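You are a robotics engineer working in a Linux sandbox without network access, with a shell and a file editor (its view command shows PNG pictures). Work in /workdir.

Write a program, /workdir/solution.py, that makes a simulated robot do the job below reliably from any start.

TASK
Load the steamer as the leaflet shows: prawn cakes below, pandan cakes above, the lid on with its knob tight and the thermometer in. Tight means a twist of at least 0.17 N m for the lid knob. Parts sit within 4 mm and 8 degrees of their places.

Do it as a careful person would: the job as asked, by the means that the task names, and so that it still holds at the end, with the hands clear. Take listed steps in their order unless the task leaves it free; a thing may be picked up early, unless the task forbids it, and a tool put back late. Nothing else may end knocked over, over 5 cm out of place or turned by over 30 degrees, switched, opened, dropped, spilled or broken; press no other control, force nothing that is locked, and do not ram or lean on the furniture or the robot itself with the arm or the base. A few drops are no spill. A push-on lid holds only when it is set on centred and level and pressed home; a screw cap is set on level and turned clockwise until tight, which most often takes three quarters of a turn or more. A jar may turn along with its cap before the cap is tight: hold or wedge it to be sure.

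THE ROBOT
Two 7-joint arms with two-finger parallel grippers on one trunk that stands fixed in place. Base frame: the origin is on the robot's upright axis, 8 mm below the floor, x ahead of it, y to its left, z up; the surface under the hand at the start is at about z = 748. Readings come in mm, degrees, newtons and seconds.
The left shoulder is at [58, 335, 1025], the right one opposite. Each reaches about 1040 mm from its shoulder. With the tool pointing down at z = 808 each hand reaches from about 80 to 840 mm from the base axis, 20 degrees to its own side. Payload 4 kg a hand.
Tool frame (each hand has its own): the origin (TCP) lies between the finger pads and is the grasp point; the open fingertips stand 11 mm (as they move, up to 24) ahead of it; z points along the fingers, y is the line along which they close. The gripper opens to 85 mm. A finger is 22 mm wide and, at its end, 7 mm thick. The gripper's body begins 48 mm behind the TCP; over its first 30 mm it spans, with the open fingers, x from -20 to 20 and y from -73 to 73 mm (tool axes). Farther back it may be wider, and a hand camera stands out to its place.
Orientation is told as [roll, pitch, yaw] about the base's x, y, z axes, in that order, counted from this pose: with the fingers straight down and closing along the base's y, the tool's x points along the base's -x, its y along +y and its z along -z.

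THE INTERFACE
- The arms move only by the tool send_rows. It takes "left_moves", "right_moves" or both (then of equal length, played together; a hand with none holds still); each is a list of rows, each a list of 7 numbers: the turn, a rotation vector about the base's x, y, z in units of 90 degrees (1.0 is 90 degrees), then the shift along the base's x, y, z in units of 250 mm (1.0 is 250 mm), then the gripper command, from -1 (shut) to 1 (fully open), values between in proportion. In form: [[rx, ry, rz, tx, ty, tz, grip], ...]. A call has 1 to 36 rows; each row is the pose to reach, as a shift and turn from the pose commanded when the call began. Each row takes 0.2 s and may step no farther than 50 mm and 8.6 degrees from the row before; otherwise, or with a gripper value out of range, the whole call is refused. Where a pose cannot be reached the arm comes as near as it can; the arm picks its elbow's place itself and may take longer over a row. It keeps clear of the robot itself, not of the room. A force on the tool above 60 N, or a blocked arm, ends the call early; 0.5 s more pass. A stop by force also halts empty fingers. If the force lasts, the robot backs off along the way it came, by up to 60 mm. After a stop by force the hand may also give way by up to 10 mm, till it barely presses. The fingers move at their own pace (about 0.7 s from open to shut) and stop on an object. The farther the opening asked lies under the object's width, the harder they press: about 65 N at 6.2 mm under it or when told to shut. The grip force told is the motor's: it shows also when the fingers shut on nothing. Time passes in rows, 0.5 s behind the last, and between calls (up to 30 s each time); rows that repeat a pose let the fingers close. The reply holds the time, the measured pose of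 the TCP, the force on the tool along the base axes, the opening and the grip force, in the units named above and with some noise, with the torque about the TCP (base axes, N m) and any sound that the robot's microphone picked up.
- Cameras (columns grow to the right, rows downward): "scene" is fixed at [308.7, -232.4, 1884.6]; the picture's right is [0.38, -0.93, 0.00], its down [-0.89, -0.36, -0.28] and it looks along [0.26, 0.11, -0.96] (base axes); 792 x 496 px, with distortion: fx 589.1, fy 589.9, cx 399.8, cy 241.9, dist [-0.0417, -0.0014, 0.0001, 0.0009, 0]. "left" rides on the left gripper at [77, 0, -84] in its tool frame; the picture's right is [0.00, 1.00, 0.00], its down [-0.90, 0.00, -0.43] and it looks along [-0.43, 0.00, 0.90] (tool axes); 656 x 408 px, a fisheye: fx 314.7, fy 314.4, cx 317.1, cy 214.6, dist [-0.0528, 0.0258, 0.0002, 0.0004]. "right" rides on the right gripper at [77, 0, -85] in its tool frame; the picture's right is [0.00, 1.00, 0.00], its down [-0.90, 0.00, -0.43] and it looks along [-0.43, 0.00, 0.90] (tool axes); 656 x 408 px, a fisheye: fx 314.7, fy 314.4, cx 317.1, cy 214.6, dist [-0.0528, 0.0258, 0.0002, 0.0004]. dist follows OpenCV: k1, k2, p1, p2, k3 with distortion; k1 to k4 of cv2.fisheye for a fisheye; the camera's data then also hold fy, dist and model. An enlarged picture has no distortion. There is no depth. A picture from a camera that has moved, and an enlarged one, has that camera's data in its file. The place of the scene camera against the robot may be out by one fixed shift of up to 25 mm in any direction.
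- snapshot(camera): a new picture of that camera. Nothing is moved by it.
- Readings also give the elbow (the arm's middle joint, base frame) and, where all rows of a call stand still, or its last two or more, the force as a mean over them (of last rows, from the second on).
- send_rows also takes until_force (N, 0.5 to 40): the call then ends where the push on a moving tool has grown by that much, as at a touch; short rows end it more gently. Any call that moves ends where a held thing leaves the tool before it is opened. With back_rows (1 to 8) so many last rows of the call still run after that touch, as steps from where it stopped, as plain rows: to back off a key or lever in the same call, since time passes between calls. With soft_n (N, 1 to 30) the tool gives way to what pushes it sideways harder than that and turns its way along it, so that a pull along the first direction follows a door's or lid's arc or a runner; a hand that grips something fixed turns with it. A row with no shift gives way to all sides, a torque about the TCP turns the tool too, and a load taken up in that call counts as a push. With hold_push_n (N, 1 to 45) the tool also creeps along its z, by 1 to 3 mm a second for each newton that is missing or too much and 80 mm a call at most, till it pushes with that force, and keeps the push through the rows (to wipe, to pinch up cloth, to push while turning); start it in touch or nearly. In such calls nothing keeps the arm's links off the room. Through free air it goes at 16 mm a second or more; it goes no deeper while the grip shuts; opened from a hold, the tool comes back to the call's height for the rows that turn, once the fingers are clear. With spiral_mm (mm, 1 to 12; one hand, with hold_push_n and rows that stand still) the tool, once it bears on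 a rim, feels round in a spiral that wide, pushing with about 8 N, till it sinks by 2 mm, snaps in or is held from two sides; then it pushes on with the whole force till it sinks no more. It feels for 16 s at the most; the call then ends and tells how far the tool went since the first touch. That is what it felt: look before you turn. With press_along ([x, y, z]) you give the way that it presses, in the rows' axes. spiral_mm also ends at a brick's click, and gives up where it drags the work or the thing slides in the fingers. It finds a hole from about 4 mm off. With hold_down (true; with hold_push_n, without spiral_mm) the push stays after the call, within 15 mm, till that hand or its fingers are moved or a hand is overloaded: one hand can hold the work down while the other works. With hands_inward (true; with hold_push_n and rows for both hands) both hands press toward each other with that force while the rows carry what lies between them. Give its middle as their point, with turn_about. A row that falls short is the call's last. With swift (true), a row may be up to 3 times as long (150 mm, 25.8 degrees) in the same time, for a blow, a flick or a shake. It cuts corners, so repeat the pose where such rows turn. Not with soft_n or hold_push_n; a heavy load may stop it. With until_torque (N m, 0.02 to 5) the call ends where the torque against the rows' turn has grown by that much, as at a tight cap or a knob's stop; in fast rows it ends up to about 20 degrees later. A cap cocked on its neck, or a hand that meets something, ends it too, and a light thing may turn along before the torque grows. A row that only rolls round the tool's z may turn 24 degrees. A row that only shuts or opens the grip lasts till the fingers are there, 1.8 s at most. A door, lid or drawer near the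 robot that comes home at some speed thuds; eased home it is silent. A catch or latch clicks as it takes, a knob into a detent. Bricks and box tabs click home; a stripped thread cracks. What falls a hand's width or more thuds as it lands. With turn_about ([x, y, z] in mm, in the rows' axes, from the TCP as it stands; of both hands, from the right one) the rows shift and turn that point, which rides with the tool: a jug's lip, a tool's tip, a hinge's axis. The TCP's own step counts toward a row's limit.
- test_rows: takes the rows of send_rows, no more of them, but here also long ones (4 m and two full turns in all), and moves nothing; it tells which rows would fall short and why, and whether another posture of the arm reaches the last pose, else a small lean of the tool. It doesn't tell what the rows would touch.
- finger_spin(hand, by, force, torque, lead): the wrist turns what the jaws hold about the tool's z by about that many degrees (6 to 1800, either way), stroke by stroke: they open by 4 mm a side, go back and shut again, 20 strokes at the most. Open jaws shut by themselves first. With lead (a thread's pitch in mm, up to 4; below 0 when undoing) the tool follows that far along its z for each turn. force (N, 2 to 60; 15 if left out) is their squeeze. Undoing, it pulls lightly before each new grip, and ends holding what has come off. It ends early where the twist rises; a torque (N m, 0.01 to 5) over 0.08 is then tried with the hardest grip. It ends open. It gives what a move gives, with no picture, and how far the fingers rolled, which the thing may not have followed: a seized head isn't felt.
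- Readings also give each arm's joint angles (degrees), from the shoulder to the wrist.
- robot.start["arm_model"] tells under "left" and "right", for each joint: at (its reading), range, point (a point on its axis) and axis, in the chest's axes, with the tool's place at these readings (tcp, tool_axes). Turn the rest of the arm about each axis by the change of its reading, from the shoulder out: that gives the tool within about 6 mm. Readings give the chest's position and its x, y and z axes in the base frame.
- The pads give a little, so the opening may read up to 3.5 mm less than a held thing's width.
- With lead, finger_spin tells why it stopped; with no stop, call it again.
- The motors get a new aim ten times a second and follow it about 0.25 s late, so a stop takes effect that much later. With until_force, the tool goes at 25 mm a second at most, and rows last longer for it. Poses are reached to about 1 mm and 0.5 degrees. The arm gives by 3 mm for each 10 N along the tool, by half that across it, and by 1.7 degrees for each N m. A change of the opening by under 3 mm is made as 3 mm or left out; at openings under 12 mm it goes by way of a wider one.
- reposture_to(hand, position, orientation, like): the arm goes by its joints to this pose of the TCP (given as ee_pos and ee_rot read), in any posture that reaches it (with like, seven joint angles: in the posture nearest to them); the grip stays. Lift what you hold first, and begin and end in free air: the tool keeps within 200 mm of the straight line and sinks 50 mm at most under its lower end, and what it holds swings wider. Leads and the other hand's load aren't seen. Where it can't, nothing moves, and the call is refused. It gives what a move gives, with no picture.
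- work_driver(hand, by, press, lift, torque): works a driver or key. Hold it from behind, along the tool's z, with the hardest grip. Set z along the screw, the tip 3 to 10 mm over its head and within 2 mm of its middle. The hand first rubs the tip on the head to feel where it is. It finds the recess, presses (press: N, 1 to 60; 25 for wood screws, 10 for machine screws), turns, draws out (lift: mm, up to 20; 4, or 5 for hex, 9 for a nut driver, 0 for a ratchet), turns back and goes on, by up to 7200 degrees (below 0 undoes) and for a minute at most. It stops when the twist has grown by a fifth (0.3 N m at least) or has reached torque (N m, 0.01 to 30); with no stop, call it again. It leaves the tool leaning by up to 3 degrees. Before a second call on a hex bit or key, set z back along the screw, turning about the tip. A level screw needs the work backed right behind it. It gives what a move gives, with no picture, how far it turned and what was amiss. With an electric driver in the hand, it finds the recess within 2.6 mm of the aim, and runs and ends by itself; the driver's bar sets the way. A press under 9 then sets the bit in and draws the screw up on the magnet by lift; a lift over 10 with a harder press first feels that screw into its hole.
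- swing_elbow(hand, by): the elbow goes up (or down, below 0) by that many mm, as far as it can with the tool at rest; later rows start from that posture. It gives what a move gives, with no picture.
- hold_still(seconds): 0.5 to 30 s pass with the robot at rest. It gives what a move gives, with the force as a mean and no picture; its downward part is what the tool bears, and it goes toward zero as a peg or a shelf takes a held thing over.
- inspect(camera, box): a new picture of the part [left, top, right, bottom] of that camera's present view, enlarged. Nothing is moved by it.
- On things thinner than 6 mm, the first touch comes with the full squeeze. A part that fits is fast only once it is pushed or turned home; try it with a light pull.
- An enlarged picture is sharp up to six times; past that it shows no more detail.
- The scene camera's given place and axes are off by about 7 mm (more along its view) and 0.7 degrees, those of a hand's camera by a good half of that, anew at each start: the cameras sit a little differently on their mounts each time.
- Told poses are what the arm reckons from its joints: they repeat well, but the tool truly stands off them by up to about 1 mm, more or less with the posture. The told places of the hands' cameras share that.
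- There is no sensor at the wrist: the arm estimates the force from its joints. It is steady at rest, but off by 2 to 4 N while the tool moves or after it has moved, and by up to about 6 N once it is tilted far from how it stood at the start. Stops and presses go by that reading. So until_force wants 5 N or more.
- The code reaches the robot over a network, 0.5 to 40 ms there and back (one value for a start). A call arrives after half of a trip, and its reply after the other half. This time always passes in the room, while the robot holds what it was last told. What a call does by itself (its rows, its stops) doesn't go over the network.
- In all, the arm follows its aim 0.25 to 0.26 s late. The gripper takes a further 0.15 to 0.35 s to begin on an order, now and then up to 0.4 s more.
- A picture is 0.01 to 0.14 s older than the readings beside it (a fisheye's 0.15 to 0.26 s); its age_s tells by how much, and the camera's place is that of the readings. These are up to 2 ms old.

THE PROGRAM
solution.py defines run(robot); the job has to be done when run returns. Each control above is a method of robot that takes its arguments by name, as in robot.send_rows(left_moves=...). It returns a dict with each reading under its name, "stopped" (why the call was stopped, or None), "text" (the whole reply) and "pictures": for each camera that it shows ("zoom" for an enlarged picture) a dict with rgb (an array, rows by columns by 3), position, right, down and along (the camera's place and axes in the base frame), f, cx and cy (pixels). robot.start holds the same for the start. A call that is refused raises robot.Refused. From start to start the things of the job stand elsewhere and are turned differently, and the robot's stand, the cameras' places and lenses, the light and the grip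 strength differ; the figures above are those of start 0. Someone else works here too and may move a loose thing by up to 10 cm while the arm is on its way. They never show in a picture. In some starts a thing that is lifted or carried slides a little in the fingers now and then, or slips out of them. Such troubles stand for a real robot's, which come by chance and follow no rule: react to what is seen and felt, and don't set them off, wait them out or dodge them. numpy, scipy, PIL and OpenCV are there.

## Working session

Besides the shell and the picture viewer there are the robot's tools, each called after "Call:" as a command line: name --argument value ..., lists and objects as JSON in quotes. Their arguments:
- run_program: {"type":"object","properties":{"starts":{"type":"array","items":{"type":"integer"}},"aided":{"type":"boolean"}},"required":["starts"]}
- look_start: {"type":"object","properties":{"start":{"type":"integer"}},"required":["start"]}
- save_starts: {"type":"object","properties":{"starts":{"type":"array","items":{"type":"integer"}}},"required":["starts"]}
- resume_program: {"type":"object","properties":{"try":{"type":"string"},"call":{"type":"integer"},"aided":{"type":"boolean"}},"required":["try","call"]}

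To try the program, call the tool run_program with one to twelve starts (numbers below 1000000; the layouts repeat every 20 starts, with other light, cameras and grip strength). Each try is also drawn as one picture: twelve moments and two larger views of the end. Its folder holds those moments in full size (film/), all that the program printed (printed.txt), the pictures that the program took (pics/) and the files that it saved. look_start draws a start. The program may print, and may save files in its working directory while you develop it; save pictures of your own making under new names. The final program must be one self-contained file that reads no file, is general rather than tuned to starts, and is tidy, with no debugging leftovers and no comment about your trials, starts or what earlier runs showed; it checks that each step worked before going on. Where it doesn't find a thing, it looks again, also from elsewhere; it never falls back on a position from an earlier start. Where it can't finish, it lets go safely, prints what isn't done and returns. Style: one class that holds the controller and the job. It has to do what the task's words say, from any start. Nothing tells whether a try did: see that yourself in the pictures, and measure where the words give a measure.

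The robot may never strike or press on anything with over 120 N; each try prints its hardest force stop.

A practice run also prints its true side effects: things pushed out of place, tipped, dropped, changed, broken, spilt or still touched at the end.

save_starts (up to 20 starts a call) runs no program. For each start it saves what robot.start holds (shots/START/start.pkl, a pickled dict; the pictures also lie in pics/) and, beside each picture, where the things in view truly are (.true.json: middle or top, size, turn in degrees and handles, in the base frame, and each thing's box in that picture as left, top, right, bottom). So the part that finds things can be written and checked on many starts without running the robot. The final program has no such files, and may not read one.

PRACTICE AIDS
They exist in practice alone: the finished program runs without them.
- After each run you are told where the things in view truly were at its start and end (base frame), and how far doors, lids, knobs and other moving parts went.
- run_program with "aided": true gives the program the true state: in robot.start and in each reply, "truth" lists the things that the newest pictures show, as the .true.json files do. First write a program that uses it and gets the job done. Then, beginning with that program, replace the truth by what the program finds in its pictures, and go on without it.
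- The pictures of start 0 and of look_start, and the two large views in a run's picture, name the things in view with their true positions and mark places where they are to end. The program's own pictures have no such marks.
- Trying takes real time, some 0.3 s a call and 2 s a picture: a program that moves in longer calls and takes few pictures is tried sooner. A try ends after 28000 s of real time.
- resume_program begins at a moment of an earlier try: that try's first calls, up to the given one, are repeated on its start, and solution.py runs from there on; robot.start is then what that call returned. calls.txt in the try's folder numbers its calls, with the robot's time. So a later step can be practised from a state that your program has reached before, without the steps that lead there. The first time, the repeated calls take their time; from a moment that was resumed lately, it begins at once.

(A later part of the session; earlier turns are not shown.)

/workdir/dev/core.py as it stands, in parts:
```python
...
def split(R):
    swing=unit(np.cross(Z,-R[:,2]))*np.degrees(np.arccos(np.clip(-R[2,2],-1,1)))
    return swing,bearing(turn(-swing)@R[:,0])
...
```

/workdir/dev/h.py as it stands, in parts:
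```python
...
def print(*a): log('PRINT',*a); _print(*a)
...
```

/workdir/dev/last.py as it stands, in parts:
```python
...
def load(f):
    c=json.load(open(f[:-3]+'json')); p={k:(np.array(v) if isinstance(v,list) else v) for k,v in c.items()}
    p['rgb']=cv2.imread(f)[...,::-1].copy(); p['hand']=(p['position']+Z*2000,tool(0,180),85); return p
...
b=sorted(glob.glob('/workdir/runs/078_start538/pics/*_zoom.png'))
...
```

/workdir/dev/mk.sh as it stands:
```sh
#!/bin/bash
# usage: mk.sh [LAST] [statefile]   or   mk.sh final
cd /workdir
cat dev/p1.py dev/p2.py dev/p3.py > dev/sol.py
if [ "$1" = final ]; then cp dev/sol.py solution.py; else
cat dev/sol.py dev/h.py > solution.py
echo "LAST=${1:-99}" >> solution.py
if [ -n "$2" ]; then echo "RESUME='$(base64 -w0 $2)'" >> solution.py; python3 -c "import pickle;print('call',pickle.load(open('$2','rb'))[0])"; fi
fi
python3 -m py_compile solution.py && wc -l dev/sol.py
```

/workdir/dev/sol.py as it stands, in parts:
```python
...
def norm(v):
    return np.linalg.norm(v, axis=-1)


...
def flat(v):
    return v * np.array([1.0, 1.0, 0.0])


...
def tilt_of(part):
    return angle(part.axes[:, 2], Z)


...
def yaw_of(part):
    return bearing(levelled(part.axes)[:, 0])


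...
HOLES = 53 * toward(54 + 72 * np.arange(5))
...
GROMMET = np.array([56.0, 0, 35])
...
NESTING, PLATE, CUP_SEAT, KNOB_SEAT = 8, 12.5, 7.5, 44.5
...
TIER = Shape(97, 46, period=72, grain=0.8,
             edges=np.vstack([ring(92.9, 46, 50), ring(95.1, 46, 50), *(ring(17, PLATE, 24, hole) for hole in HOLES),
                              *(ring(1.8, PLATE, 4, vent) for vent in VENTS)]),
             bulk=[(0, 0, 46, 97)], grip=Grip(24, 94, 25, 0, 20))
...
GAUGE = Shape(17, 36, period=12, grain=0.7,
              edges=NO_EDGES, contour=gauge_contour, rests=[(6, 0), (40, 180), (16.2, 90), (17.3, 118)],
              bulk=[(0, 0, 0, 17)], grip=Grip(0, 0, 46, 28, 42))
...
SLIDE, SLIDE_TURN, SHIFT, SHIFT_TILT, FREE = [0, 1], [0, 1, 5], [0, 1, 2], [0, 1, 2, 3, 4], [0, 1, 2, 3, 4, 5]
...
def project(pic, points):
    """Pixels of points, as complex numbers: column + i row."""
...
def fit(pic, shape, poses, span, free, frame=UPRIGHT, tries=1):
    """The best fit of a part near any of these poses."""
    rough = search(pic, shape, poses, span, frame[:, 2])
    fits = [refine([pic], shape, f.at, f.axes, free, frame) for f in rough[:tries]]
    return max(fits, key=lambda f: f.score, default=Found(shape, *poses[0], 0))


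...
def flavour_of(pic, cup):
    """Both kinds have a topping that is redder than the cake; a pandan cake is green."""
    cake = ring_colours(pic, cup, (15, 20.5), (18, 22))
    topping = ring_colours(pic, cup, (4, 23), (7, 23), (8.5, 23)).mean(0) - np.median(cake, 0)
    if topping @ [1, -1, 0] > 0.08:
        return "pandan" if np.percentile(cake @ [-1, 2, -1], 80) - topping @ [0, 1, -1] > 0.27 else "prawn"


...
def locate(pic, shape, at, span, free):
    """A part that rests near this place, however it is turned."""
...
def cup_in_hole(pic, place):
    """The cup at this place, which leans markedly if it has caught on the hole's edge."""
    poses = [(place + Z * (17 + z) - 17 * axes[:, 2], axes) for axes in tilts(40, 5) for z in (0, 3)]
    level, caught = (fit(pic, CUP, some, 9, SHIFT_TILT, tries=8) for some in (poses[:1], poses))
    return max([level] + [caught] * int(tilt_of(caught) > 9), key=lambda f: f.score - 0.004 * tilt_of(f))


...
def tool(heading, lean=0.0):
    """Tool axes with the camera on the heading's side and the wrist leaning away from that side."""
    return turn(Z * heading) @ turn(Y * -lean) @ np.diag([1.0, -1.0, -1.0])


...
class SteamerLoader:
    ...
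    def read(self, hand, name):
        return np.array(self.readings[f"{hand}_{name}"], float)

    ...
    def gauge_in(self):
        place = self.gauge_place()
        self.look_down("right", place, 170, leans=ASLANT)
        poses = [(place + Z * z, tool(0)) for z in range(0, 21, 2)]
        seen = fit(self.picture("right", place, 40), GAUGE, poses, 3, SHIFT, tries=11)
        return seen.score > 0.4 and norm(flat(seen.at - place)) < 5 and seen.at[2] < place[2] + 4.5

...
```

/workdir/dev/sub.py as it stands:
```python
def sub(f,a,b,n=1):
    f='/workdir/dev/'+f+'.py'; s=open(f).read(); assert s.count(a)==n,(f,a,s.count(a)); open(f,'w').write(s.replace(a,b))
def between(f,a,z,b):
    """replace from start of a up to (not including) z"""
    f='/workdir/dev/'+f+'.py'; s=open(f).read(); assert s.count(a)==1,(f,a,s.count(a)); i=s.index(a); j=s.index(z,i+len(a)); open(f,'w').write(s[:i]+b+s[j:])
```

View /workdir/pics/b.png

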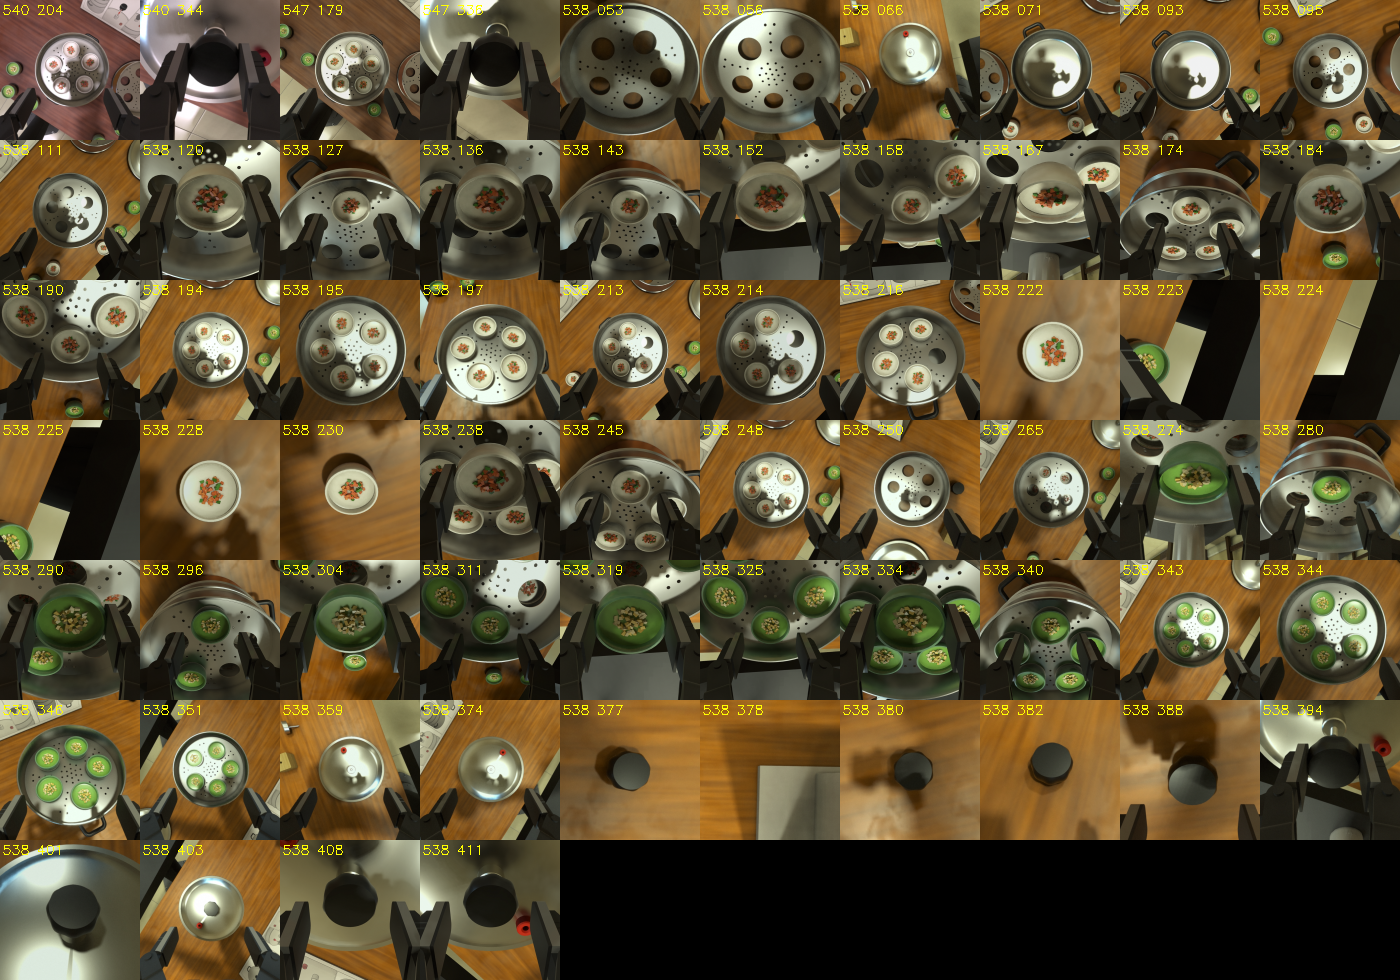

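```bash
cd /workdir/dev; export OMP_NUM_THREADS=1; cat > last2.py <<'EOF'
exec(open('last.py').read().split("a=sorted")[0])
D='/workdir/runs/078_start538/pics/'
p=load(D+'197_zoom.png'); q=load(D+'195_zoom.png')
t=locate(p,TIER,np.array([457,-116,813.]),25,FREE); print(t.at,t.score,yaw_of(t),tilt_of(t))
for place in t.at+(HOLES+Z*CUP_SEAT)@t.axes.T:
    for d in (0*Z,X*0.7,-X*0.7,Y*0.7,-Y*0.7,Z,-Z):
        c=cup_in_hole(p,place+d); print((c.at-place),round(c.score,2),round(tilt_of(c),1),flavour_of(p,c),end=' | ')
    print(np.round(project(p,place)))
cv2.imwrite('/workdir/pics/b.png',np.hstack([cv2.resize(x['rgb'][...,::-1],(520,520)) for x in (q,p)]))
EOF
python3 last2.py
```

```text
[ 455.2 -117.6  809.2] 0.696886062729568 48.396569183613764 0.1979431460116768
[ 0.1 -0.9  0.3] 0.82 1.3 prawn | [ 0.1 -0.9  0.3] 0.82 1.3 prawn | [ 0.1 -0.9  0.3] 0.82 1.3 prawn | [ 0.1 -0.9  0.3] 0.82 1.3 prawn | [ 0.1 -0.9  0.3] 0.82 1.3 prawn | [ 0.1 -0.9  0.3] 0.82 1.3 prawn | [ 0.1 -0.9  0.3] 0.82 1.3 prawn | (306+243j)
[-0.5  0.3 -0.6] 0.86 1.6 prawn | [-0.5  0.3 -0.6] 0.86 1.6 prawn | [-0.5  0.3 -0.6] 0.86 1.6 prawn | [-0.5  0.3 -0.6] 0.86 1.6 prawn | [-0.5  0.3 -0.6] 0.86 1.6 prawn | [-0.5  0.3 -0.6] 0.86 1.6 prawn | [-0.5  0.3 -0.6] 0.86 1.6 prawn | (212+336j)
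[ 1.1  2.9 -0.7] 0.81 13.0 prawn | [ 1.   3.  -0.7] 0.82 13.3 prawn | [ 0.9  3.  -0.6] 0.82 13.5 prawn | [ 0.5  2.4 -0.4] 0.82 12.8 prawn | [ 0.7  2.6 -0.9] 0.82 12.7 prawn | [ 0.7  2.3 -0.7] 0.82 12.1 prawn | [ 0.9  2.6 -1. ] 0.82 12.5 prawn | (283+458j)
[-0.3  0.2  0.6] 0.86 1.3 prawn | [-0.3  0.2  0.6] 0.86 1.3 prawn | [-0.3  0.2  0.6] 0.86 1.3 prawn | [-0.3  0.2  0.6] 0.86 1.3 prawn | [-0.3  0.2  0.6] 0.86 1.3 prawn | [-0.3  0.2  0.6] 0.86 1.3 prawn | [-0.3  0.2  0.6] 0.86 1.3 prawn | (430+421j)
[-1.  -1.5  0.6] 0.81 0.8 prawn | [-1.  -1.5  0.6] 0.81 0.8 prawn | [-1.  -1.5  0.6] 0.81 0.8 prawn | [-1.  -1.5  0.6] 0.81 0.8 prawn | [-1.  -1.5  0.6] 0.81 0.8 prawn | [-1.  -1.5  0.6] 0.81 0.8 prawn | [-1.  -1.5  0.6] 0.81 0.8 prawn | (431+287j)
```

View /workdir/pics/b.png

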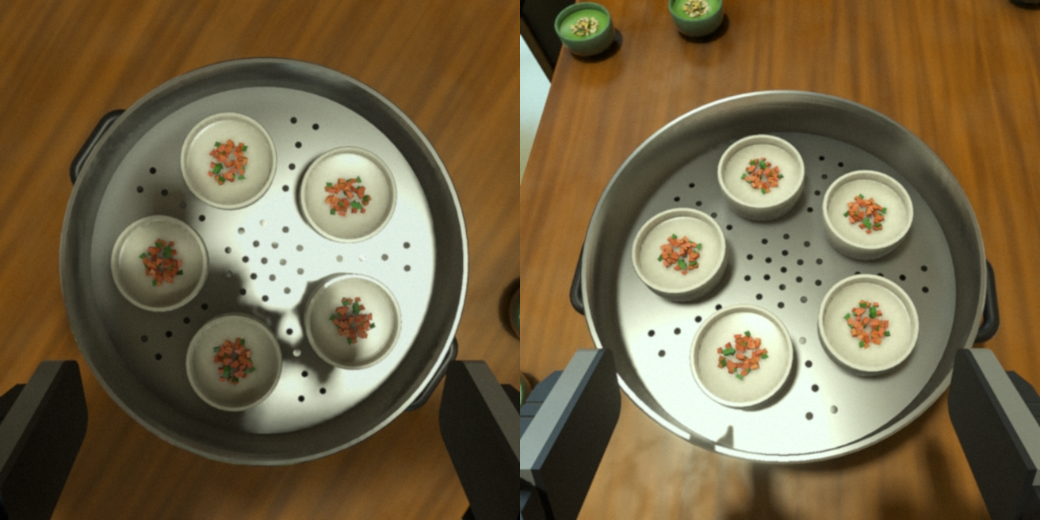

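```bash
cd /workdir/dev; export OMP_NUM_THREADS=1; cat > gi.py <<'EOF'
import glob,pickle,cv2,numpy as np
from sol import *
np.set_printoptions(precision=1,suppress=True)
R=[]
for D in sorted(glob.glob('/workdir/runs/07[0-6]*')+glob.glob('/workdir/runs/06*')):
    try: L=[l for l in open(D+'/log.txt') if ' PIC ' in l and 'gauge_in' in l]
    except FileNotFoundError: continue
    for l in L[:2]:
        p=pickle.load(open(D+'/p%03d.pkl'%int(l.split('PIC')[1].split()[0]),'rb')); p['rgb']=cv2.imdecode(p.pop('png'),1)
        if not p.get('top'): continue
        place=p['top'][0]+p['top'][1]@GROMMET+Z*6; r=[]
        for zs in (range(0,21,2),range(-6,21,2)):
            s=fit(p,GAUGE,[(place+Z*z,tool(0)) for z in zs],3,SHIFT,tries=len(zs)); r+=[s.score,norm(flat(s.at-place)),s.at[2]-place[2]]
        R.append(r)
        if max(r[1],r[4])>3 or max(r[2],r[5])>3 or min(r[0],r[3])<0.6: print(D[-12:],np.round(r,2).tolist())
R=np.array(R); print(len(R)); print(np.percentile(R,[0,50,100],axis=0).round(2).tolist())
EOF
python3 gi.py
```

```text
33
[[0.71, 0.09, -4.58, 0.72, 0.09, -4.58], [0.81, 0.93, 0.92, 0.83, 1.36, -2.39], [0.89, 2.33, 2.32, 0.89, 2.64, 2.32]]
```

```bash
cd /workdir/dev; cat > ed.py <<'EOF'
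from sub import *
sub('p3','for z in range(0, 21, 2)]','for z in range(-6, 21, 2)]')
sub('p3','SHIFT, tries=11)','SHIFT, tries=len(poses))')
sub('p3','seen.at[2] < place[2] + 4.5','seen.at[2] < place[2] + 4')
EOF
python3 ed.py && ./mk.sh final && awk 'length>120' sol.py; diff final_v10.py ../solution.py; grep -n "#" ../solution.py | cut -c1-130
```

```text
1596 dev/sol.py
1503,1505c1503,1505
<         poses = [(place + Z * z, tool(0)) for z in range(0, 21, 2)]
<         seen = fit(self.picture("right", place, 40), GAUGE, poses, 3, SHIFT, tries=11)
<         return seen.score > 0.4 and norm(flat(seen.at - place)) < 5 and seen.at[2] < place[2] + 4.5
---
>         poses = [(place + Z * z, tool(0)) for z in range(-6, 21, 2)]
>         seen = fit(self.picture("right", place, 40), GAUGE, poses, 3, SHIFT, tries=len(poses))
>         return seen.score > 0.4 and norm(flat(seen.at - place)) < 5 and seen.at[2] < place[2] + 4
21:# ---------------------------------------------------------------- geometry
65:# ---------------------------------------------------------------- the parts
67:# An upright part's frame stands at the middle of its foot; one that may lie any way has it in its widest piece.
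68:# period: the turn after which it looks the same. edges: rows of a point and its tangent.
69:# grain: the pixel size at which to search for them. contour: gives the edges that depend on the eye's place.
70:# bulk: cylinders (x, y, top, radius) for the hands to keep clear of. rests: the heights and tilts at which it may lie.
72:# Where the fingertips take a part (height, distance from its axis), and the openings to come, hold and let go with.
198:# Which of three shifts and three turns a fit may change.
202:# ---------------------------------------------------------------- pictures
394:# ---------------------------------------------------------------- finding the parts
592:# ---------------------------------------------------------------- the arms
598:ASLANT = (-5, 50)                                 # leans of the hand at which the camera looks down at a slant
600:# Spots to look down on (x, and y from the pot toward the hand's side), with the camera's heading toward that side.
648:    elbow_out = -axes[1, 2] * (hand == "left")    # pointing right swings that elbow toward the furniture
704:        self.table = 740.0                        # rough until the cameras have measured it
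705:        self.parts = {}                           # by name; a held part keeps the place it was taken from
706:        self.held = {}                            # by hand: the part's name, place and axes in the tool's frame
708:        self.handled = None                       # the cake that was last reached for
712:        self.free_spots = [np.array([550.0, 350, 0])]  # no furniture stands to the right of these
713:        self.top = "pot"                          # the steamer's uppermost part
714:        self.axis = 0 * Z                         # the pot's place as the right hand has measured it
715:        self.yaw = -90.0                          # where the lid's grommet is to point
716:        self.screwed = 0                          # how far the knob has been turned
717:        self.attempt = 0                          # how often the present step has been tried before
718:        self.askance = 0 * Z                      # after a setback, things are looked at from a little aside
719:        self.vacated = {hand: [] for hand in SIDE}  # where large parts have left room on the table
721:    # ------------------------------------------------------------ moving
833:    # ------------------------------------------------------------ choosing poses
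873:    # ------------------------------------------------------------ looking
1046:    # ------------------------------------------------------------ handling
1208:    # ------------------------------------------------------------ the job: each step returns True once it is seen done
1389:        self.screwed *= tight                     # a knob that never gets tight has not taken the thread
1398:        for opening in (19, 14.5):                # a hard pinch would shake the cakes while the lid rests on their tier
1466:        shift += unit(flat(up)) if rise.any() else -shift / 4  # a lid that rides on the rim goes toward its low side
```

Call:
run_program --starts '[560,561,562,563,564,565,567,569,571,572,576,578]'

```text
start 560: the program ran to its end; ended at 775 s after 410 calls; force stops 0; side effects: none; picture: runs/079_start560/film.png
truly, at the start (base frame, mm): steamer pot middle [639.0, -21.0, 786.0], turned -94.0 degrees; steamer tier middle [719.0, 184.0, 771.0], turned -94.0 degrees; prawn rice cake middle [496.0, 289.0, 761.0], turned -134.0 degrees; prawn rice cake middle [708.0, 337.0, 761.0], turned -176.0 degrees; prawn rice cake middle [522.0, 420.0, 761.0], turned -156.0 degrees; prawn rice cake middle [577.0, 265.0, 761.0], turned -107.0 degrees; prawn rice cake middle [611.0, 401.0, 761.0], turned 155.0 degrees; steamer tier middle [696.0, -263.0, 771.0], turned -105.0 degrees; pandan rice cake middle [461.0, 48.0, 761.0], turned 47.0 degrees; pandan rice cake middle [538.0, 166.0, 761.0], turned -63.0 degrees; pandan rice cake middle [459.0, 141.0, 761.0], turned 2.0 degrees; pandan rice cake middle [453.0, -232.0, 761.0], turned -107.0 degrees; pandan rice cake middle [535.0, -274.0, 761.0], turned 101.0 degrees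; steamer lid middle [522.0, -504.0, 774.0], turned 101.0 degrees; thermometer middle [793.0, -524.0, 758.0], turned 103.0 degrees; lid knob middle [748.0, -431.0, 760.0], turned 15.0 degrees
truly, at the end (base frame, mm): steamer pot middle [639.0, -21.0, 786.0], turned -94.0 degrees; steamer tier middle [639.0, -21.0, 839.0], turned -94.0 degrees; prawn rice cake middle [587.0, -18.0, 836.0], turned -126.0 degrees; prawn rice cake middle [620.0, -71.0, 836.0], turned -4.0 degrees; steamer tier middle [641.0, -19.0, 877.0], turned -95.0 degrees; pandan rice cake middle [629.0, 31.0, 874.0], turned -114.0 degrees; pandan rice cake middle [586.0, -15.0, 874.0], turned 12.0 degrees; pandan rice cake middle [681.0, -55.0, 874.0], turned 9.0 degrees; pandan rice cake middle [686.0, 8.0, 874.0], turned 120.0 degrees; steamer lid middle [641.0, -20.0, 918.0], turned -96.0 degrees; thermometer middle [635.0, -75.0, 918.0], turned 134.0 degrees; lid knob middle [641.0, -20.0, 944.0], turned 26.0 degrees; thermometer rest middle [682.0, -483.0, 765.0], turned -94.0 degrees; slotted steel die middle [470.0, -719.0, 758.0], turned -94.0 degrees; brass die middle [459.0, -809.0, 758.0], turned -94.0 degrees
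The steamer is loaded.

start 561: the program ran to its end; ended at 809 s after 425 calls; force stops 0; side effects: none; picture: runs/079_start561/film.png
truly, at the start (base frame, mm): steamer pot middle [549.0, -92.0, 773.0], turned -89.0 degrees; steamer tier middle [674.0, 254.0, 758.0], turned 50.0 degrees; prawn rice cake middle [484.0, 353.0, 748.0], turned -116.0 degrees; prawn rice cake middle [392.0, 282.0, 748.0], turned -96.0 degrees; prawn rice cake middle [490.0, 262.0, 748.0], turned 2.0 degrees; prawn rice cake middle [392.0, 137.0, 748.0], turned -18.0 degrees; prawn rice cake middle [437.0, 47.0, 748.0], turned -89.0 degrees; steamer tier middle [625.0, -300.0, 758.0], turned -90.0 degrees; pandan rice cake middle [606.0, 52.0, 748.0], turned 8.0 degrees; pandan rice cake middle [491.0, 129.0, 748.0], turned 152.0 degrees; pandan rice cake middle [399.0, 402.0, 748.0], turned -51.0 degrees; pandan rice cake middle [463.0, -315.0, 748.0], turned 131.0 degrees; pandan rice cake middle [375.0, -288.0, 748.0], turned 145.0 degrees; steamer lid middle [468.0, -559.0, 761.0], turned 179.0 degrees; thermometer middle [649.0, -649.0, 752.0], turned -170.0 degrees; lid knob middle [741.0, -448.0, 747.0], turned -52.0 degrees
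truly, at the end (base frame, mm): steamer pot middle [549.0, -92.0, 773.0], turned -89.0 degrees; steamer tier middle [550.0, -91.0, 826.0], turned 53.0 degrees; prawn rice cake middle [531.0, -140.0, 823.0], turned -81.0 degrees; steamer tier middle [551.0, -91.0, 864.0], turned -91.0 degrees; pandan rice cake middle [594.0, -61.0, 861.0], turned -165.0 degrees; pandan rice cake middle [535.0, -39.0, 861.0], turned 102.0 degrees; pandan rice cake middle [533.0, -141.0, 861.0], turned 85.0 degrees; pandan rice cake middle [589.0, -123.0, 864.0], turned 109.0 degrees; pandan rice cake middle [497.0, -91.0, 861.0], turned 134.0 degrees; steamer lid middle [550.0, -90.0, 905.0], turned -91.0 degrees; thermometer middle [549.0, -146.0, 905.0], turned 51.0 degrees; lid knob middle [550.0, -90.0, 931.0], turned -17.0 degrees; thermometer rest middle [639.0, -514.0, 752.0], turned -90.0 degrees; slotted steel die middle [446.0, -766.0, 745.0], turned -90.0 degrees; brass die middle [441.0, -856.0, 745.0], turned -90.0 degrees; wooden cradle middle [571.0, -865.0, 743.0], turned -90.0 degrees
The steamer is loaded.

start 562: the program ran to its end; ended at 751 s after 398 calls; force stops 0; side effects: none; picture: runs/079_start562/film.png
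truly, at the start (base frame, mm): steamer pot middle [514.0, -71.0, 770.0], turned -88.0 degrees; steamer tier middle [611.0, 151.0, 755.0], turned -92.0 degrees; prawn rice cake middle [368.0, 314.0, 745.0], turned -99.0 degrees; prawn rice cake middle [459.0, 124.0, 745.0], turned 18.0 degrees; prawn rice cake middle [356.0, 230.0, 745.0], turned -112.0 degrees; prawn rice cake middle [473.0, 367.0, 745.0], turned 57.0 degrees; prawn rice cake middle [569.0, 360.0, 745.0], turned 87.0 degrees; steamer tier middle [644.0, -328.0, 755.0], turned -88.0 degrees; pandan rice cake middle [369.0, 74.0, 745.0], turned 21.0 degrees; pandan rice cake middle [453.0, 222.0, 745.0], turned -45.0 degrees; pandan rice cake middle [347.0, 391.0, 745.0], turned -62.0 degrees; pandan rice cake middle [432.0, -267.0, 745.0], turned 175.0 degrees; pandan rice cake middle [343.0, -233.0, 745.0], turned -25.0 degrees; steamer lid middle [455.0, -437.0, 758.0], turned -88.0 degrees; thermometer middle [707.0, -449.0, 749.0], turned 77.0 degrees; lid knob middle [580.0, -576.0, 744.0], turned 25.0 degrees
truly, at the end (base frame, mm): steamer pot middle [514.0, -71.0, 770.0], turned -88.0 degrees; steamer tier middle [513.0, -70.0, 823.0], turned -88.0 degrees; prawn rice cake middle [461.0, -73.0, 820.0], turned 107.0 degrees; steamer tier middle [515.0, -71.0, 861.0], turned -89.0 degrees; pandan rice cake middle [498.0, -21.0, 858.0], turned 23.0 degrees; pandan rice cake middle [500.0, -123.0, 858.0], turned -140.0 degrees; pandan rice cake middle [462.0, -73.0, 858.0], turned 35.0 degrees; pandan rice cake middle [556.0, -39.0, 858.0], turned -159.0 degrees; pandan rice cake middle [558.0, -101.0, 858.0], turned -131.0 degrees; steamer lid middle [514.0, -70.0, 902.0], turned -90.0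 degrees; thermometer middle [515.0, -125.0, 902.0], turned 69.0 degrees; lid knob middle [514.0, -70.0, 928.0], turned 44.0 degrees; thermometer rest middle [628.0, -507.0, 749.0], turned -88.0 degrees; slotted steel die middle [441.0, -764.0, 742.0], turned -88.0 degrees; brass die middle [439.0, -854.0, 742.0], turned -88.0 degrees; wooden cradle middle [569.0, -860.0, 740.0], turned -88.0 degrees
The steamer is loaded.

start 563: the program ran to its end; ended at 845 s after 446 calls; force stops 0; side effects: none; picture: runs/079_start563/film.png
truly, at the start (base frame, mm): steamer pot middle [469.0, -3.0, 775.0], turned -87.0 degrees; steamer tier middle [538.0, 226.0, 760.0], turned -90.0 degrees; prawn rice cake middle [514.0, 403.0, 750.0], turned 6.0 degrees; prawn rice cake middle [380.0, 198.0, 750.0], turned 169.0 degrees; prawn rice cake middle [376.0, 477.0, 750.0], turned -29.0 degrees; prawn rice cake middle [341.0, 374.0, 750.0], turned 132.0 degrees; prawn rice cake middle [589.0, 377.0, 750.0], turned 4.0 degrees; steamer tier middle [538.0, -240.0, 760.0], turned -92.0 degrees; pandan rice cake middle [432.0, 383.0, 750.0], turned 56.0 degrees; pandan rice cake middle [291.0, 151.0, 750.0], turned 0.0 degrees; pandan rice cake middle [357.0, 279.0, 750.0], turned -161.0 degrees; pandan rice cake middle [336.0, -176.0, 750.0], turned 165.0 degrees; pandan rice cake middle [389.0, -251.0, 750.0], turned 0.0 degrees; steamer lid middle [380.0, -391.0, 763.0], turned -92.0 degrees; thermometer middle [364.0, -573.0, 758.0], turned 40.0 degrees; lid knob middle [713.0, -335.0, 749.0], turned -74.0 degrees
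truly, at the end (base frame, mm): steamer pot middle [469.0, -3.0, 775.0], turned -87.0 degrees; steamer tier middle [469.0, -4.0, 828.0], turned -87.0 degrees; prawn rice cake middle [513.0, -32.0, 825.0], turned -29.0 degrees; steamer tier middle [469.0, -4.0, 866.0], turned -87.0 degrees; pandan rice cake middle [514.0, -33.0, 863.0], turned 10.0 degrees; pandan rice cake middle [450.0, 45.0, 863.0], turned -33.0 degrees; pandan rice cake middle [415.0, -6.0, 863.0], turned -147.0 degrees; pandan rice cake middle [510.0, 29.0, 863.0], turned 179.0 degrees; pandan rice cake middle [456.0, -56.0, 863.0], turned 15.0 degrees; steamer lid middle [469.0, -3.0, 907.0], turned -87.0 degrees; thermometer middle [473.0, -60.0, 907.0], turned 141.0 degrees; lid knob middle [469.0, -3.0, 933.0], turned 22.0 degrees; thermometer rest middle [541.0, -455.0, 754.0], turned -92.0 degrees; slotted steel die middle [336.0, -697.0, 747.0], turned -92.0 degrees
The steamer is loaded.

start 564: the program ran to its end; ended at 794 s after 425 calls; force stops 0; side effects: none; picture: runs/079_start564/film.png
truly, at the start (base frame, mm): steamer pot middle [565.0, -29.0, 774.0], turned -85.0 degrees; steamer tier middle [619.0, 203.0, 759.0], turned -89.0 degrees; prawn rice cake middle [545.0, 348.0, 749.0], turned 143.0 degrees; prawn rice cake middle [389.0, 277.0, 749.0], turned 83.0 degrees; prawn rice cake middle [431.0, 384.0, 749.0], turned 76.0 degrees; prawn rice cake middle [462.0, 304.0, 749.0], turned -83.0 degrees; prawn rice cake middle [662.0, 376.0, 749.0], turned 111.0 degrees; steamer tier middle [626.0, -254.0, 759.0], turned -87.0 degrees; pandan rice cake middle [392.0, 143.0, 749.0], turned -56.0 degrees; pandan rice cake middle [379.0, 11.0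, 749.0], turned 103.0 degrees; pandan rice cake middle [460.0, 223.0, 749.0], turned -88.0 degrees; pandan rice cake middle [384.0, -138.0, 749.0], turned 106.0 degrees; pandan rice cake middle [405.0, -233.0, 749.0], turned -103.0 degrees; steamer lid middle [485.0, -501.0, 762.0], turned 176.0 degrees; thermometer middle [487.0, -232.0, 753.0], turned -17.0 degrees; lid knob middle [643.0, -396.0, 748.0], turned -69.0 degrees
truly, at the end (base frame, mm): steamer pot middle [565.0, -29.0, 774.0], turned -85.0 degrees; steamer tier middle [566.0, -29.0, 827.0], turned -85.0 degrees; prawn rice cake middle [612.0, -56.0, 825.0], turned 115.0 degrees; steamer tier middle [566.0, -29.0, 865.0], turned -85.0 degrees; pandan rice cake middle [514.0, -33.0, 863.0], turned -15.0 degrees; pandan rice cake middle [612.0, -56.0, 863.0], turned 71.0 degrees; pandan rice cake middle [546.0, 20.0, 863.0], turned -143.0 degrees; pandan rice cake middle [554.0, -80.0, 863.0], turned 135.0 degrees; pandan rice cake middle [606.0, 6.0, 863.0], turned -75.0 degrees; steamer lid middle [564.0, -29.0, 906.0], turned -86.0 degrees; thermometer middle [567.0, -85.0, 906.0], turned 63.0 degrees; lid knob middle [564.0, -29.0, 932.0], turned 39.0 degrees; thermometer rest middle [644.0, -465.0, 758.0], turned -89.0 degrees; slotted steel die middle [455.0, -719.0, 746.0], turned -89.0 degrees; brass die middle [452.0, -809.0, 746.0], turned -89.0 degrees; wooden cradle middle [582.0, -817.0, 745.0], turned -89.0 degrees
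The steamer is loaded.

start 565: the program ran to its end; ended at 801 s after 425 calls; force stops 0; side effects: none; picture: runs/079_start565/film.png
truly, at the start (base frame, mm): steamer pot middle [575.0, 46.0, 775.0], turned -88.0 degrees; steamer tier middle [714.0, 267.0, 760.0], turned -86.0 degrees; prawn rice cake middle [411.0, 470.0, 750.0], turned -32.0 degrees; prawn rice cake middle [514.0, 413.0, 750.0], turned -75.0 degrees; prawn rice cake middle [616.0, 522.0, 750.0], turned 107.0 degrees; prawn rice cake middle [551.0, 326.0, 750.0], turned -121.0 degrees; prawn rice cake middle [588.0, 427.0, 750.0], turned -98.0 degrees; steamer tier middle [697.0, -199.0, 760.0], turned -83.0 degrees; pandan rice cake middle [543.0, 209.0, 750.0], turned 38.0 degrees; pandan rice cake middle [525.0, 511.0, 750.0], turned -62.0 degrees; pandan rice cake middle [448.0, 314.0, 750.0], turned 26.0 degrees; pandan rice cake middle [395.0, -107.0, 750.0], turned -111.0 degrees; pandan rice cake middle [517.0, -121.0, 750.0], turned -130.0 degrees; steamer lid middle [520.0, -346.0, 763.0], turned -86.0 degrees; thermometer middle [466.0, -227.0, 753.0], turned 63.0 degrees; lid knob middle [894.0, -292.0, 748.0], turned 56.0 degrees
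truly, at the end (base frame, mm): steamer pot middle [575.0, 46.0, 775.0], turned -88.0 degrees; steamer tier middle [576.0, 45.0, 828.0], turned -88.0 degrees; prawn rice cake middle [558.0, 95.0, 825.0], turned -157.0 degrees; prawn rice cake middle [562.0, -6.0, 825.0], turned 63.0 degrees; prawn rice cake middle [523.0, 43.0, 825.0], turned -119.0 degrees; steamer tier middle [575.0, 45.0, 866.0], turned -89.0 degrees; pandan rice cake middle [619.0, 15.0, 863.0], turned 29.0 degrees; pandan rice cake middle [558.0, 95.0, 863.0], turned -84.0 degrees; pandan rice cake middle [617.0, 78.0, 863.0], turned 64.0 degrees; pandan rice cake middle [559.0, -6.0, 863.0], turned -85.0 degrees; pandan rice cake middle [522.0, 43.0, 863.0], turned -152.0 degrees; steamer lid middle [574.0, 44.0, 907.0], turned -88.0 degrees; thermometer middle [577.0, -12.0, 907.0], turned 123.0 degrees; lid knob middle [574.0, 44.0, 932.0], turned 82.0 degrees; thermometer rest middle [690.0, -391.0, 754.0], turned -88.0 degrees; slotted steel die middle [503.0, -647.0, 747.0], turned -88.0 degrees
Setback: the lid slipped out of the right hand
The steamer is loaded.

start 567: the program ran to its end; ended at 976 s after 479 calls; force stops 0; side effects: none; picture: runs/079_start567/film.png
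truly, at the start (base frame, mm): steamer pot middle [551.0, -3.0, 782.0], turned -94.0 degrees; steamer tier middle [703.0, 250.0, 767.0], turned -104.0 degrees; prawn rice cake middle [451.0, 358.0, 757.0], turned -83.0 degrees; prawn rice cake middle [464.0, 465.0, 757.0], turned 136.0 degrees; prawn rice cake middle [548.0, 364.0, 757.0], turned -103.0 degrees; prawn rice cake middle [560.0, 436.0, 757.0], turned -107.0 degrees; prawn rice cake middle [768.0, 409.0, 757.0], turned 23.0 degrees; steamer tier middle [666.0, -235.0, 767.0], turned -96.0 degrees; pandan rice cake middle [440.0, 251.0, 757.0], turned -170.0 degrees; pandan rice cake middle [486.0, 147.0, 757.0], turned 63.0 degrees; pandan rice cake middle [519.0, 274.0, 757.0], turned 101.0 degrees; pandan rice cake middle [471.0, -148.0, 757.0], turned -152.0 degrees; pandan rice cake middle [495.0, -251.0, 757.0], turned -178.0 degrees; steamer lid middle [473.0, -402.0, 770.0], turned -97.0 degrees; thermometer middle [689.0, -424.0, 765.0], turned 167.0 degrees; lid knob middle [808.0, -356.0, 756.0], turned 64.0 degrees
truly, at the end (base frame, mm): steamer pot middle [551.0, -3.0, 782.0], turned -94.0 degrees; steamer tier middle [550.0, -3.0, 835.0], turned -166.0 degrees; prawn rice cake middle [591.0, -38.0, 832.0], turned -148.0 degrees; steamer tier middle [549.0, -4.0, 873.0], turned -94.0 degrees; pandan rice cake middle [498.0, 1.0, 870.0], turned -162.0 degrees; pandan rice cake middle [591.0, -38.0, 870.0], turned 34.0 degrees; pandan rice cake middle [538.0, 48.0, 870.0], turned 37.0 degrees; pandan rice cake middle [595.0, 25.0, 870.0], turned -133.0 degrees; pandan rice cake middle [528.0, -52.0, 870.0], turned 167.0 degrees; steamer lid middle [550.0, -5.0, 914.0], turned -94.0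 degrees; thermometer middle [547.0, -60.0, 914.0], turned -16.0 degrees; lid knob middle [550.0, -5.0, 940.0], turned 110.0 degrees; thermometer rest middle [649.0, -453.0, 761.0], turned -94.0 degrees; slotted steel die middle [440.0, -690.0, 754.0], turned -94.0 degrees; brass die middle [429.0, -779.0, 754.0], turned -94.0 degrees
Setback: the prawn cake 5 slipped out of the left hand
Setback: the prawn cake 12 slipped out of the left hand
The steamer is loaded.

start 569: the program ran to its end; ended at 831 s after 430 calls; force stops 0; side effects: none; picture: runs/079_start569/film.png
truly, at the start (base frame, mm): steamer pot middle [606.0, -67.0, 777.0], turned -85.0 degrees; steamer tier middle [644.0, 190.0, 762.0], turned -85.0 degrees; prawn rice cake middle [456.0, 391.0, 752.0], turned -133.0 degrees; prawn rice cake middle [433.0, 246.0, 752.0], turned -37.0 degrees; prawn rice cake middle [384.0, 350.0, 752.0], turned -178.0 degrees; prawn rice cake middle [628.0, 433.0, 752.0], turned 94.0 degrees; prawn rice cake middle [536.0, 321.0, 752.0], turned 90.0 degrees; steamer tier middle [692.0, -309.0, 762.0], turned -86.0 degrees; pandan rice cake middle [447.0, 170.0, 752.0], turned -75.0 degrees; pandan rice cake middle [442.0, 93.0, 752.0], turned 105.0 degrees; pandan rice cake middle [645.0, 353.0, 752.0], turned 107.0 degrees; pandan rice cake middle [451.0, -305.0, 752.0], turned 89.0 degrees; pandan rice cake middle [547.0, -276.0, 752.0], turned -176.0 degrees; steamer lid middle [520.0, -466.0, 765.0], turned -84.0 degrees; thermometer middle [866.0, -397.0, 755.0], turned -31.0 degrees; lid knob middle [779.0, -549.0, 751.0], turned 17.0 degrees
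truly, at the end (base frame, mm): steamer pot middle [606.0, -67.0, 777.0], turned -85.0 degrees; steamer tier middle [607.0, -68.0, 830.0], turned -85.0 degrees; steamer tier middle [606.0, -67.0, 868.0], turned -86.0 degrees; pandan rice cake middle [586.0, -19.0, 865.0], turned -119.0 degrees; pandan rice cake middle [553.0, -72.0, 865.0], turned 145.0 degrees; pandan rice cake middle [652.0, -94.0, 865.0], turned 39.0 degrees; pandan rice cake middle [593.0, -119.0, 865.0], turned 165.0 degrees; pandan rice cake middle [646.0, -32.0, 865.0], turned -147.0 degrees; steamer lid middle [605.0, -67.0, 909.0], turned -87.0 degrees; thermometer middle [607.0, -122.0, 909.0], turned 123.0 degrees; lid knob middle [605.0, -67.0, 935.0], turned 51.0 degrees; thermometer rest middle [704.0, -485.0, 756.0], turned -86.0 degrees; slotted steel die middle [527.0, -749.0, 749.0], turned -86.0 degrees; brass die middle [529.0, -839.0, 749.0], turned -86.0 degrees
The steamer is loaded.

start 571: the program ran to its end; ended at 947 s after 487 calls; force stops 0; side effects: none; picture: runs/079_start571/film.png
truly, at the start (base frame, mm): steamer pot middle [498.0, 5.0, 780.0], turned -92.0 degrees; steamer tier middle [597.0, 260.0, 765.0], turned -93.0 degrees; prawn rice cake middle [446.0, 255.0, 755.0], turned -145.0 degrees; prawn rice cake middle [676.0, 423.0, 755.0], turned -2.0 degrees; prawn rice cake middle [424.0, 452.0, 755.0], turned -135.0 degrees; prawn rice cake middle [346.0, 196.0, 755.0], turned -95.0 degrees; prawn rice cake middle [328.0, 471.0, 755.0], turned -32.0 degrees; steamer tier middle [591.0, -220.0, 765.0], turned -85.0 degrees; pandan rice cake middle [400.0, 360.0, 755.0], turned 51.0 degrees; pandan rice cake middle [423.0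, 166.0, 755.0], turned 124.0 degrees; pandan rice cake middle [542.0, 456.0, 755.0], turned -12.0 degrees; pandan rice cake middle [352.0, -154.0, 755.0], turned -96.0 degrees; pandan rice cake middle [410.0, -282.0, 755.0], turned -165.0 degrees; steamer lid middle [409.0, -453.0, 768.0], turned 10.0 degrees; thermometer middle [773.0, -318.0, 758.0], turned -12.0 degrees; lid knob middle [566.0, -490.0, 753.0], turned -61.0 degrees
truly, at the end (base frame, mm): steamer pot middle [498.0, 5.0, 780.0], turned -92.0 degrees; steamer tier middle [498.0, 4.0, 833.0], turned -92.0 degrees; prawn rice cake middle [483.0, 55.0, 830.0], turned -40.0 degrees; steamer tier middle [498.0, 4.0, 871.0], turned -92.0 degrees; pandan rice cake middle [540.0, -28.0, 868.0], turned 18.0 degrees; pandan rice cake middle [445.0, 6.0, 868.0], turned 135.0 degrees; pandan rice cake middle [484.0, 56.0, 868.0], turned -25.0 degrees; pandan rice cake middle [480.0, -46.0, 868.0], turned -62.0 degrees; pandan rice cake middle [541.0, 34.0, 868.0], turned -143.0 degrees; steamer lid middle [497.0, 5.0, 912.0], turned -92.0 degrees; thermometer middle [496.0, -51.0, 912.0], turned -27.0 degrees; lid knob middle [497.0, 5.0, 937.0], turned -74.0 degrees; thermometer rest middle [587.0, -425.0, 759.0], turned -90.0 degrees; slotted steel die middle [391.0, -674.0, 752.0], turned -90.0 degrees; wooden cradle middle [516.0, -775.0, 750.0], turned -90.0 degrees; brass die middle [386.0, -764.0, 752.0], turned -90.0 degrees
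Setback: the prawn cake 7 slipped out of the left hand
Setback: the thermometer slipped out of the right hand
The steamer is loaded.

start 572: the program ran to its end; ended at 797 s after 420 calls; force stops 0; side effects: none; picture: runs/079_start572/film.png
truly, at the start (base frame, mm): steamer pot middle [584.0, -51.0, 774.0], turned -93.0 degrees; steamer tier middle [703.0, 163.0, 759.0], turned -7.0 degrees; prawn rice cake middle [454.0, 101.0, 749.0], turned -65.0 degrees; prawn rice cake middle [442.0, 418.0, 749.0], turned 172.0 degrees; prawn rice cake middle [536.0, 400.0, 749.0], turned 146.0 degrees; prawn rice cake middle [715.0, 331.0, 749.0], turned -140.0 degrees; prawn rice cake middle [466.0, 312.0, 749.0], turned 158.0 degrees; steamer tier middle [689.0, -273.0, 759.0], turned -90.0 degrees; pandan rice cake middle [555.0, 276.0, 749.0], turned -9.0 degrees; pandan rice cake middle [390.0, -32.0, 749.0], turned -121.0 degrees; pandan rice cake middle [538.0, 188.0, 749.0], turned -84.0 degrees; pandan rice cake middle [476.0, -198.0, 749.0], turned 105.0 degrees; pandan rice cake middle [510.0, -282.0, 749.0], turned 53.0 degrees; steamer lid middle [488.0, -477.0, 762.0], turned -92.0 degrees; thermometer middle [810.0, -484.0, 752.0], turned -131.0 degrees; lid knob middle [634.0, -410.0, 748.0], turned -153.0 degrees
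truly, at the end (base frame, mm): steamer pot middle [584.0, -51.0, 774.0], turned -93.0 degrees; steamer tier middle [583.0, -51.0, 827.0], turned -21.0 degrees; prawn rice cake middle [569.0, 0.0, 824.0], turned 145.0 degrees; steamer tier middle [585.0, -50.0, 865.0], turned -93.0 degrees; pandan rice cake middle [531.0, -47.0, 862.0], turned 0.0 degrees; pandan rice cake middle [571.0, 1.0, 862.0], turned -27.0 degrees; pandan rice cake middle [626.0, -82.0, 862.0], turned -111.0 degrees; pandan rice cake middle [566.0, -99.0, 862.0], turned -166.0 degrees; pandan rice cake middle [629.0, -21.0, 862.0], turned 146.0 degrees; steamer lid middle [584.0, -50.0, 906.0], turned -93.0 degrees; thermometer middle [582.0, -106.0, 906.0], turned 62.0 degrees; lid knob middle [584.0, -50.0, 932.0], turned -70.0 degrees; thermometer rest middle [653.0, -511.0, 753.0], turned -92.0 degrees; slotted steel die middle [448.0, -753.0, 746.0], turned -92.0 degrees
The steamer is loaded.

start 576: the program ran to its end; ended at 770 s after 415 calls; force stops 0; side effects: none; picture: runs/079_start576/film.png
truly, at the start (base frame, mm): steamer pot middle [596.0, 47.0, 770.0], turned -82.0 degrees; steamer tier middle [658.0, 269.0, 755.0], turned -87.0 degrees; prawn rice cake middle [420.0, 224.0, 745.0], turned 91.0 degrees; prawn rice cake middle [398.0, 418.0, 745.0], turned -49.0 degrees; prawn rice cake middle [489.0, 360.0, 745.0], turned 115.0 degrees; prawn rice cake middle [568.0, 479.0, 745.0], turned 0.0 degrees; prawn rice cake middle [780.0, 441.0, 745.0], turned -63.0 degrees; steamer tier middle [696.0, -186.0, 755.0], turned -85.0 degrees; pandan rice cake middle [488.0, 447.0, 745.0], turned -102.0 degrees; pandan rice cake middle [405.0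, 115.0, 745.0], turned 139.0 degrees; pandan rice cake middle [496.0, 226.0, 745.0], turned 83.0 degrees; pandan rice cake middle [527.0, -115.0, 745.0], turned 134.0 degrees; pandan rice cake middle [488.0, -217.0, 745.0], turned 46.0 degrees; steamer lid middle [530.0, -445.0, 758.0], turned -79.0 degrees; thermometer middle [835.0, -380.0, 748.0], turned 154.0 degrees; lid knob middle [764.0, -483.0, 743.0], turned 66.0 degrees
truly, at the end (base frame, mm): steamer pot middle [596.0, 47.0, 770.0], turned -82.0 degrees; steamer tier middle [597.0, 48.0, 823.0], turned -82.0 degrees; prawn rice cake middle [644.0, 23.0, 820.0], turned 74.0 degrees; steamer tier middle [597.0, 50.0, 861.0], turned -83.0 degrees; pandan rice cake middle [634.0, 87.0, 858.0], turned -35.0 degrees; pandan rice cake middle [643.0, 25.0, 858.0], turned 111.0 degrees; pandan rice cake middle [574.0, 97.0, 858.0], turned 31.0 degrees; pandan rice cake middle [586.0, -3.0, 858.0], turned -158.0 degrees; pandan rice cake middle [543.0, 42.0, 858.0], turned 41.0 degrees; steamer lid middle [596.0, 50.0, 902.0], turned -82.0 degrees; thermometer middle [603.0, -5.0, 902.0], turned 50.0 degrees; lid knob middle [596.0, 50.0, 927.0], turned 114.0 degrees; thermometer rest middle [706.0, -397.0, 749.0], turned -87.0 degrees; slotted steel die middle [526.0, -658.0, 742.0], turned -87.0 degrees; brass die middle [526.0, -748.0, 742.0], turned -87.0 degrees
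The steamer is loaded.

start 578: the program ran to its end; ended at 1100 s after 521 calls; force stops 0; side effects: none; picture: runs/079_start578/film.png
truly, at the start (base frame, mm): steamer pot middle [456.0, -115.0, 783.0], turned -95.0 degrees; steamer tier middle [541.0, 96.0, 768.0], turned -94.0 degrees; prawn rice cake middle [350.0, 253.0, 758.0], turned 25.0 degrees; prawn rice cake middle [366.0, 79.0, 758.0], turned 178.0 degrees; prawn rice cake middle [459.0, 279.0, 758.0], turned -149.0 degrees; prawn rice cake middle [281.0, -94.0, 758.0], turned -83.0 degrees; prawn rice cake middle [362.0, 340.0, 758.0], turned 115.0 degrees; steamer tier middle [532.0, -363.0, 768.0], turned -91.0 degrees; pandan rice cake middle [698.0, 199.0, 758.0], turned -100.0 degrees; pandan rice cake middle [384.0, 164.0, 758.0], turned -35.0 degrees; pandan rice cake middle [288.0, 143.0, 758.0], turned 34.0 degrees; pandan rice cake middle [276.0, -174.0, 758.0], turned 77.0 degrees; pandan rice cake middle [294.0, -271.0, 758.0], turned -59.0 degrees; steamer lid middle [355.0, -462.0, 771.0], turned -91.0 degrees; thermometer middle [491.0, -643.0, 762.0], turned -87.0 degrees; lid knob middle [647.0, -515.0, 757.0], turned -149.0 degrees
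truly, at the end (base frame, mm): steamer pot middle [456.0, -115.0, 783.0], turned -95.0 degrees; steamer tier middle [456.0, -116.0, 836.0], turned -95.0 degrees; prawn rice cake middle [435.0, -163.0, 833.0], turned 101.0 degrees; steamer tier middle [458.0, -116.0, 874.0], turned -24.0 degrees; pandan rice cake middle [448.0, -66.0, 871.0], turned -165.0 degrees; pandan rice cake middle [405.0, -111.0, 871.0], turned 6.0 degrees; pandan rice cake middle [437.0, -164.0, 871.0], turned 14.0 degrees; pandan rice cake middle [499.0, -152.0, 871.0], turned 131.0 degrees; pandan rice cake middle [504.0, -89.0, 871.0], turned -21.0 degrees; steamer lid middle [457.0, -116.0, 915.0], turned -96.0 degrees; thermometer middle [451.0, -171.0, 915.0], turned 27.0 degrees; lid knob middle [457.0, -116.0, 941.0], turned -114.0 degrees; thermometer rest middle [520.0, -553.0, 762.0], turned -93.0 degrees; slotted steel die middle [312.0, -792.0, 755.0], turned -93.0 degrees; wooden cradle middle [432.0, -898.0, 753.0], turned -93.0 degrees
Setback: the pandan cake 20 slipped out of the left hand
The steamer is loaded.
```

```bash
cd /workdir; cp solution.py dev/final_v11.py; awk '$1>235 && $4!="send_rows"{printf "%s:%s ",$1,substr($4,1,4)}' runs/079_start561/calls.txt; echo
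cat > solution.py <<'EOF'
def run(robot):
    pass
EOF
```

```text
236:insp 238:snap 244:insp 245:snap 250:insp 253:insp 254:insp 256:insp 258:insp 260:snap 262:snap 264:snap 266:insp 268:snap 274:snap 280:insp 282:snap 283:insp 284:insp 286:insp 288:insp 289:snap 291:repo 293:insp 299:insp 300:snap 306:insp 308:insp 312:insp 315:insp 391:repo 394:repo 396:insp 398:snap 399:insp 400:insp 401:insp 402:insp 404:insp 406:insp 407:snap 409:repo 411:insp 418:insp 424:insp 
```

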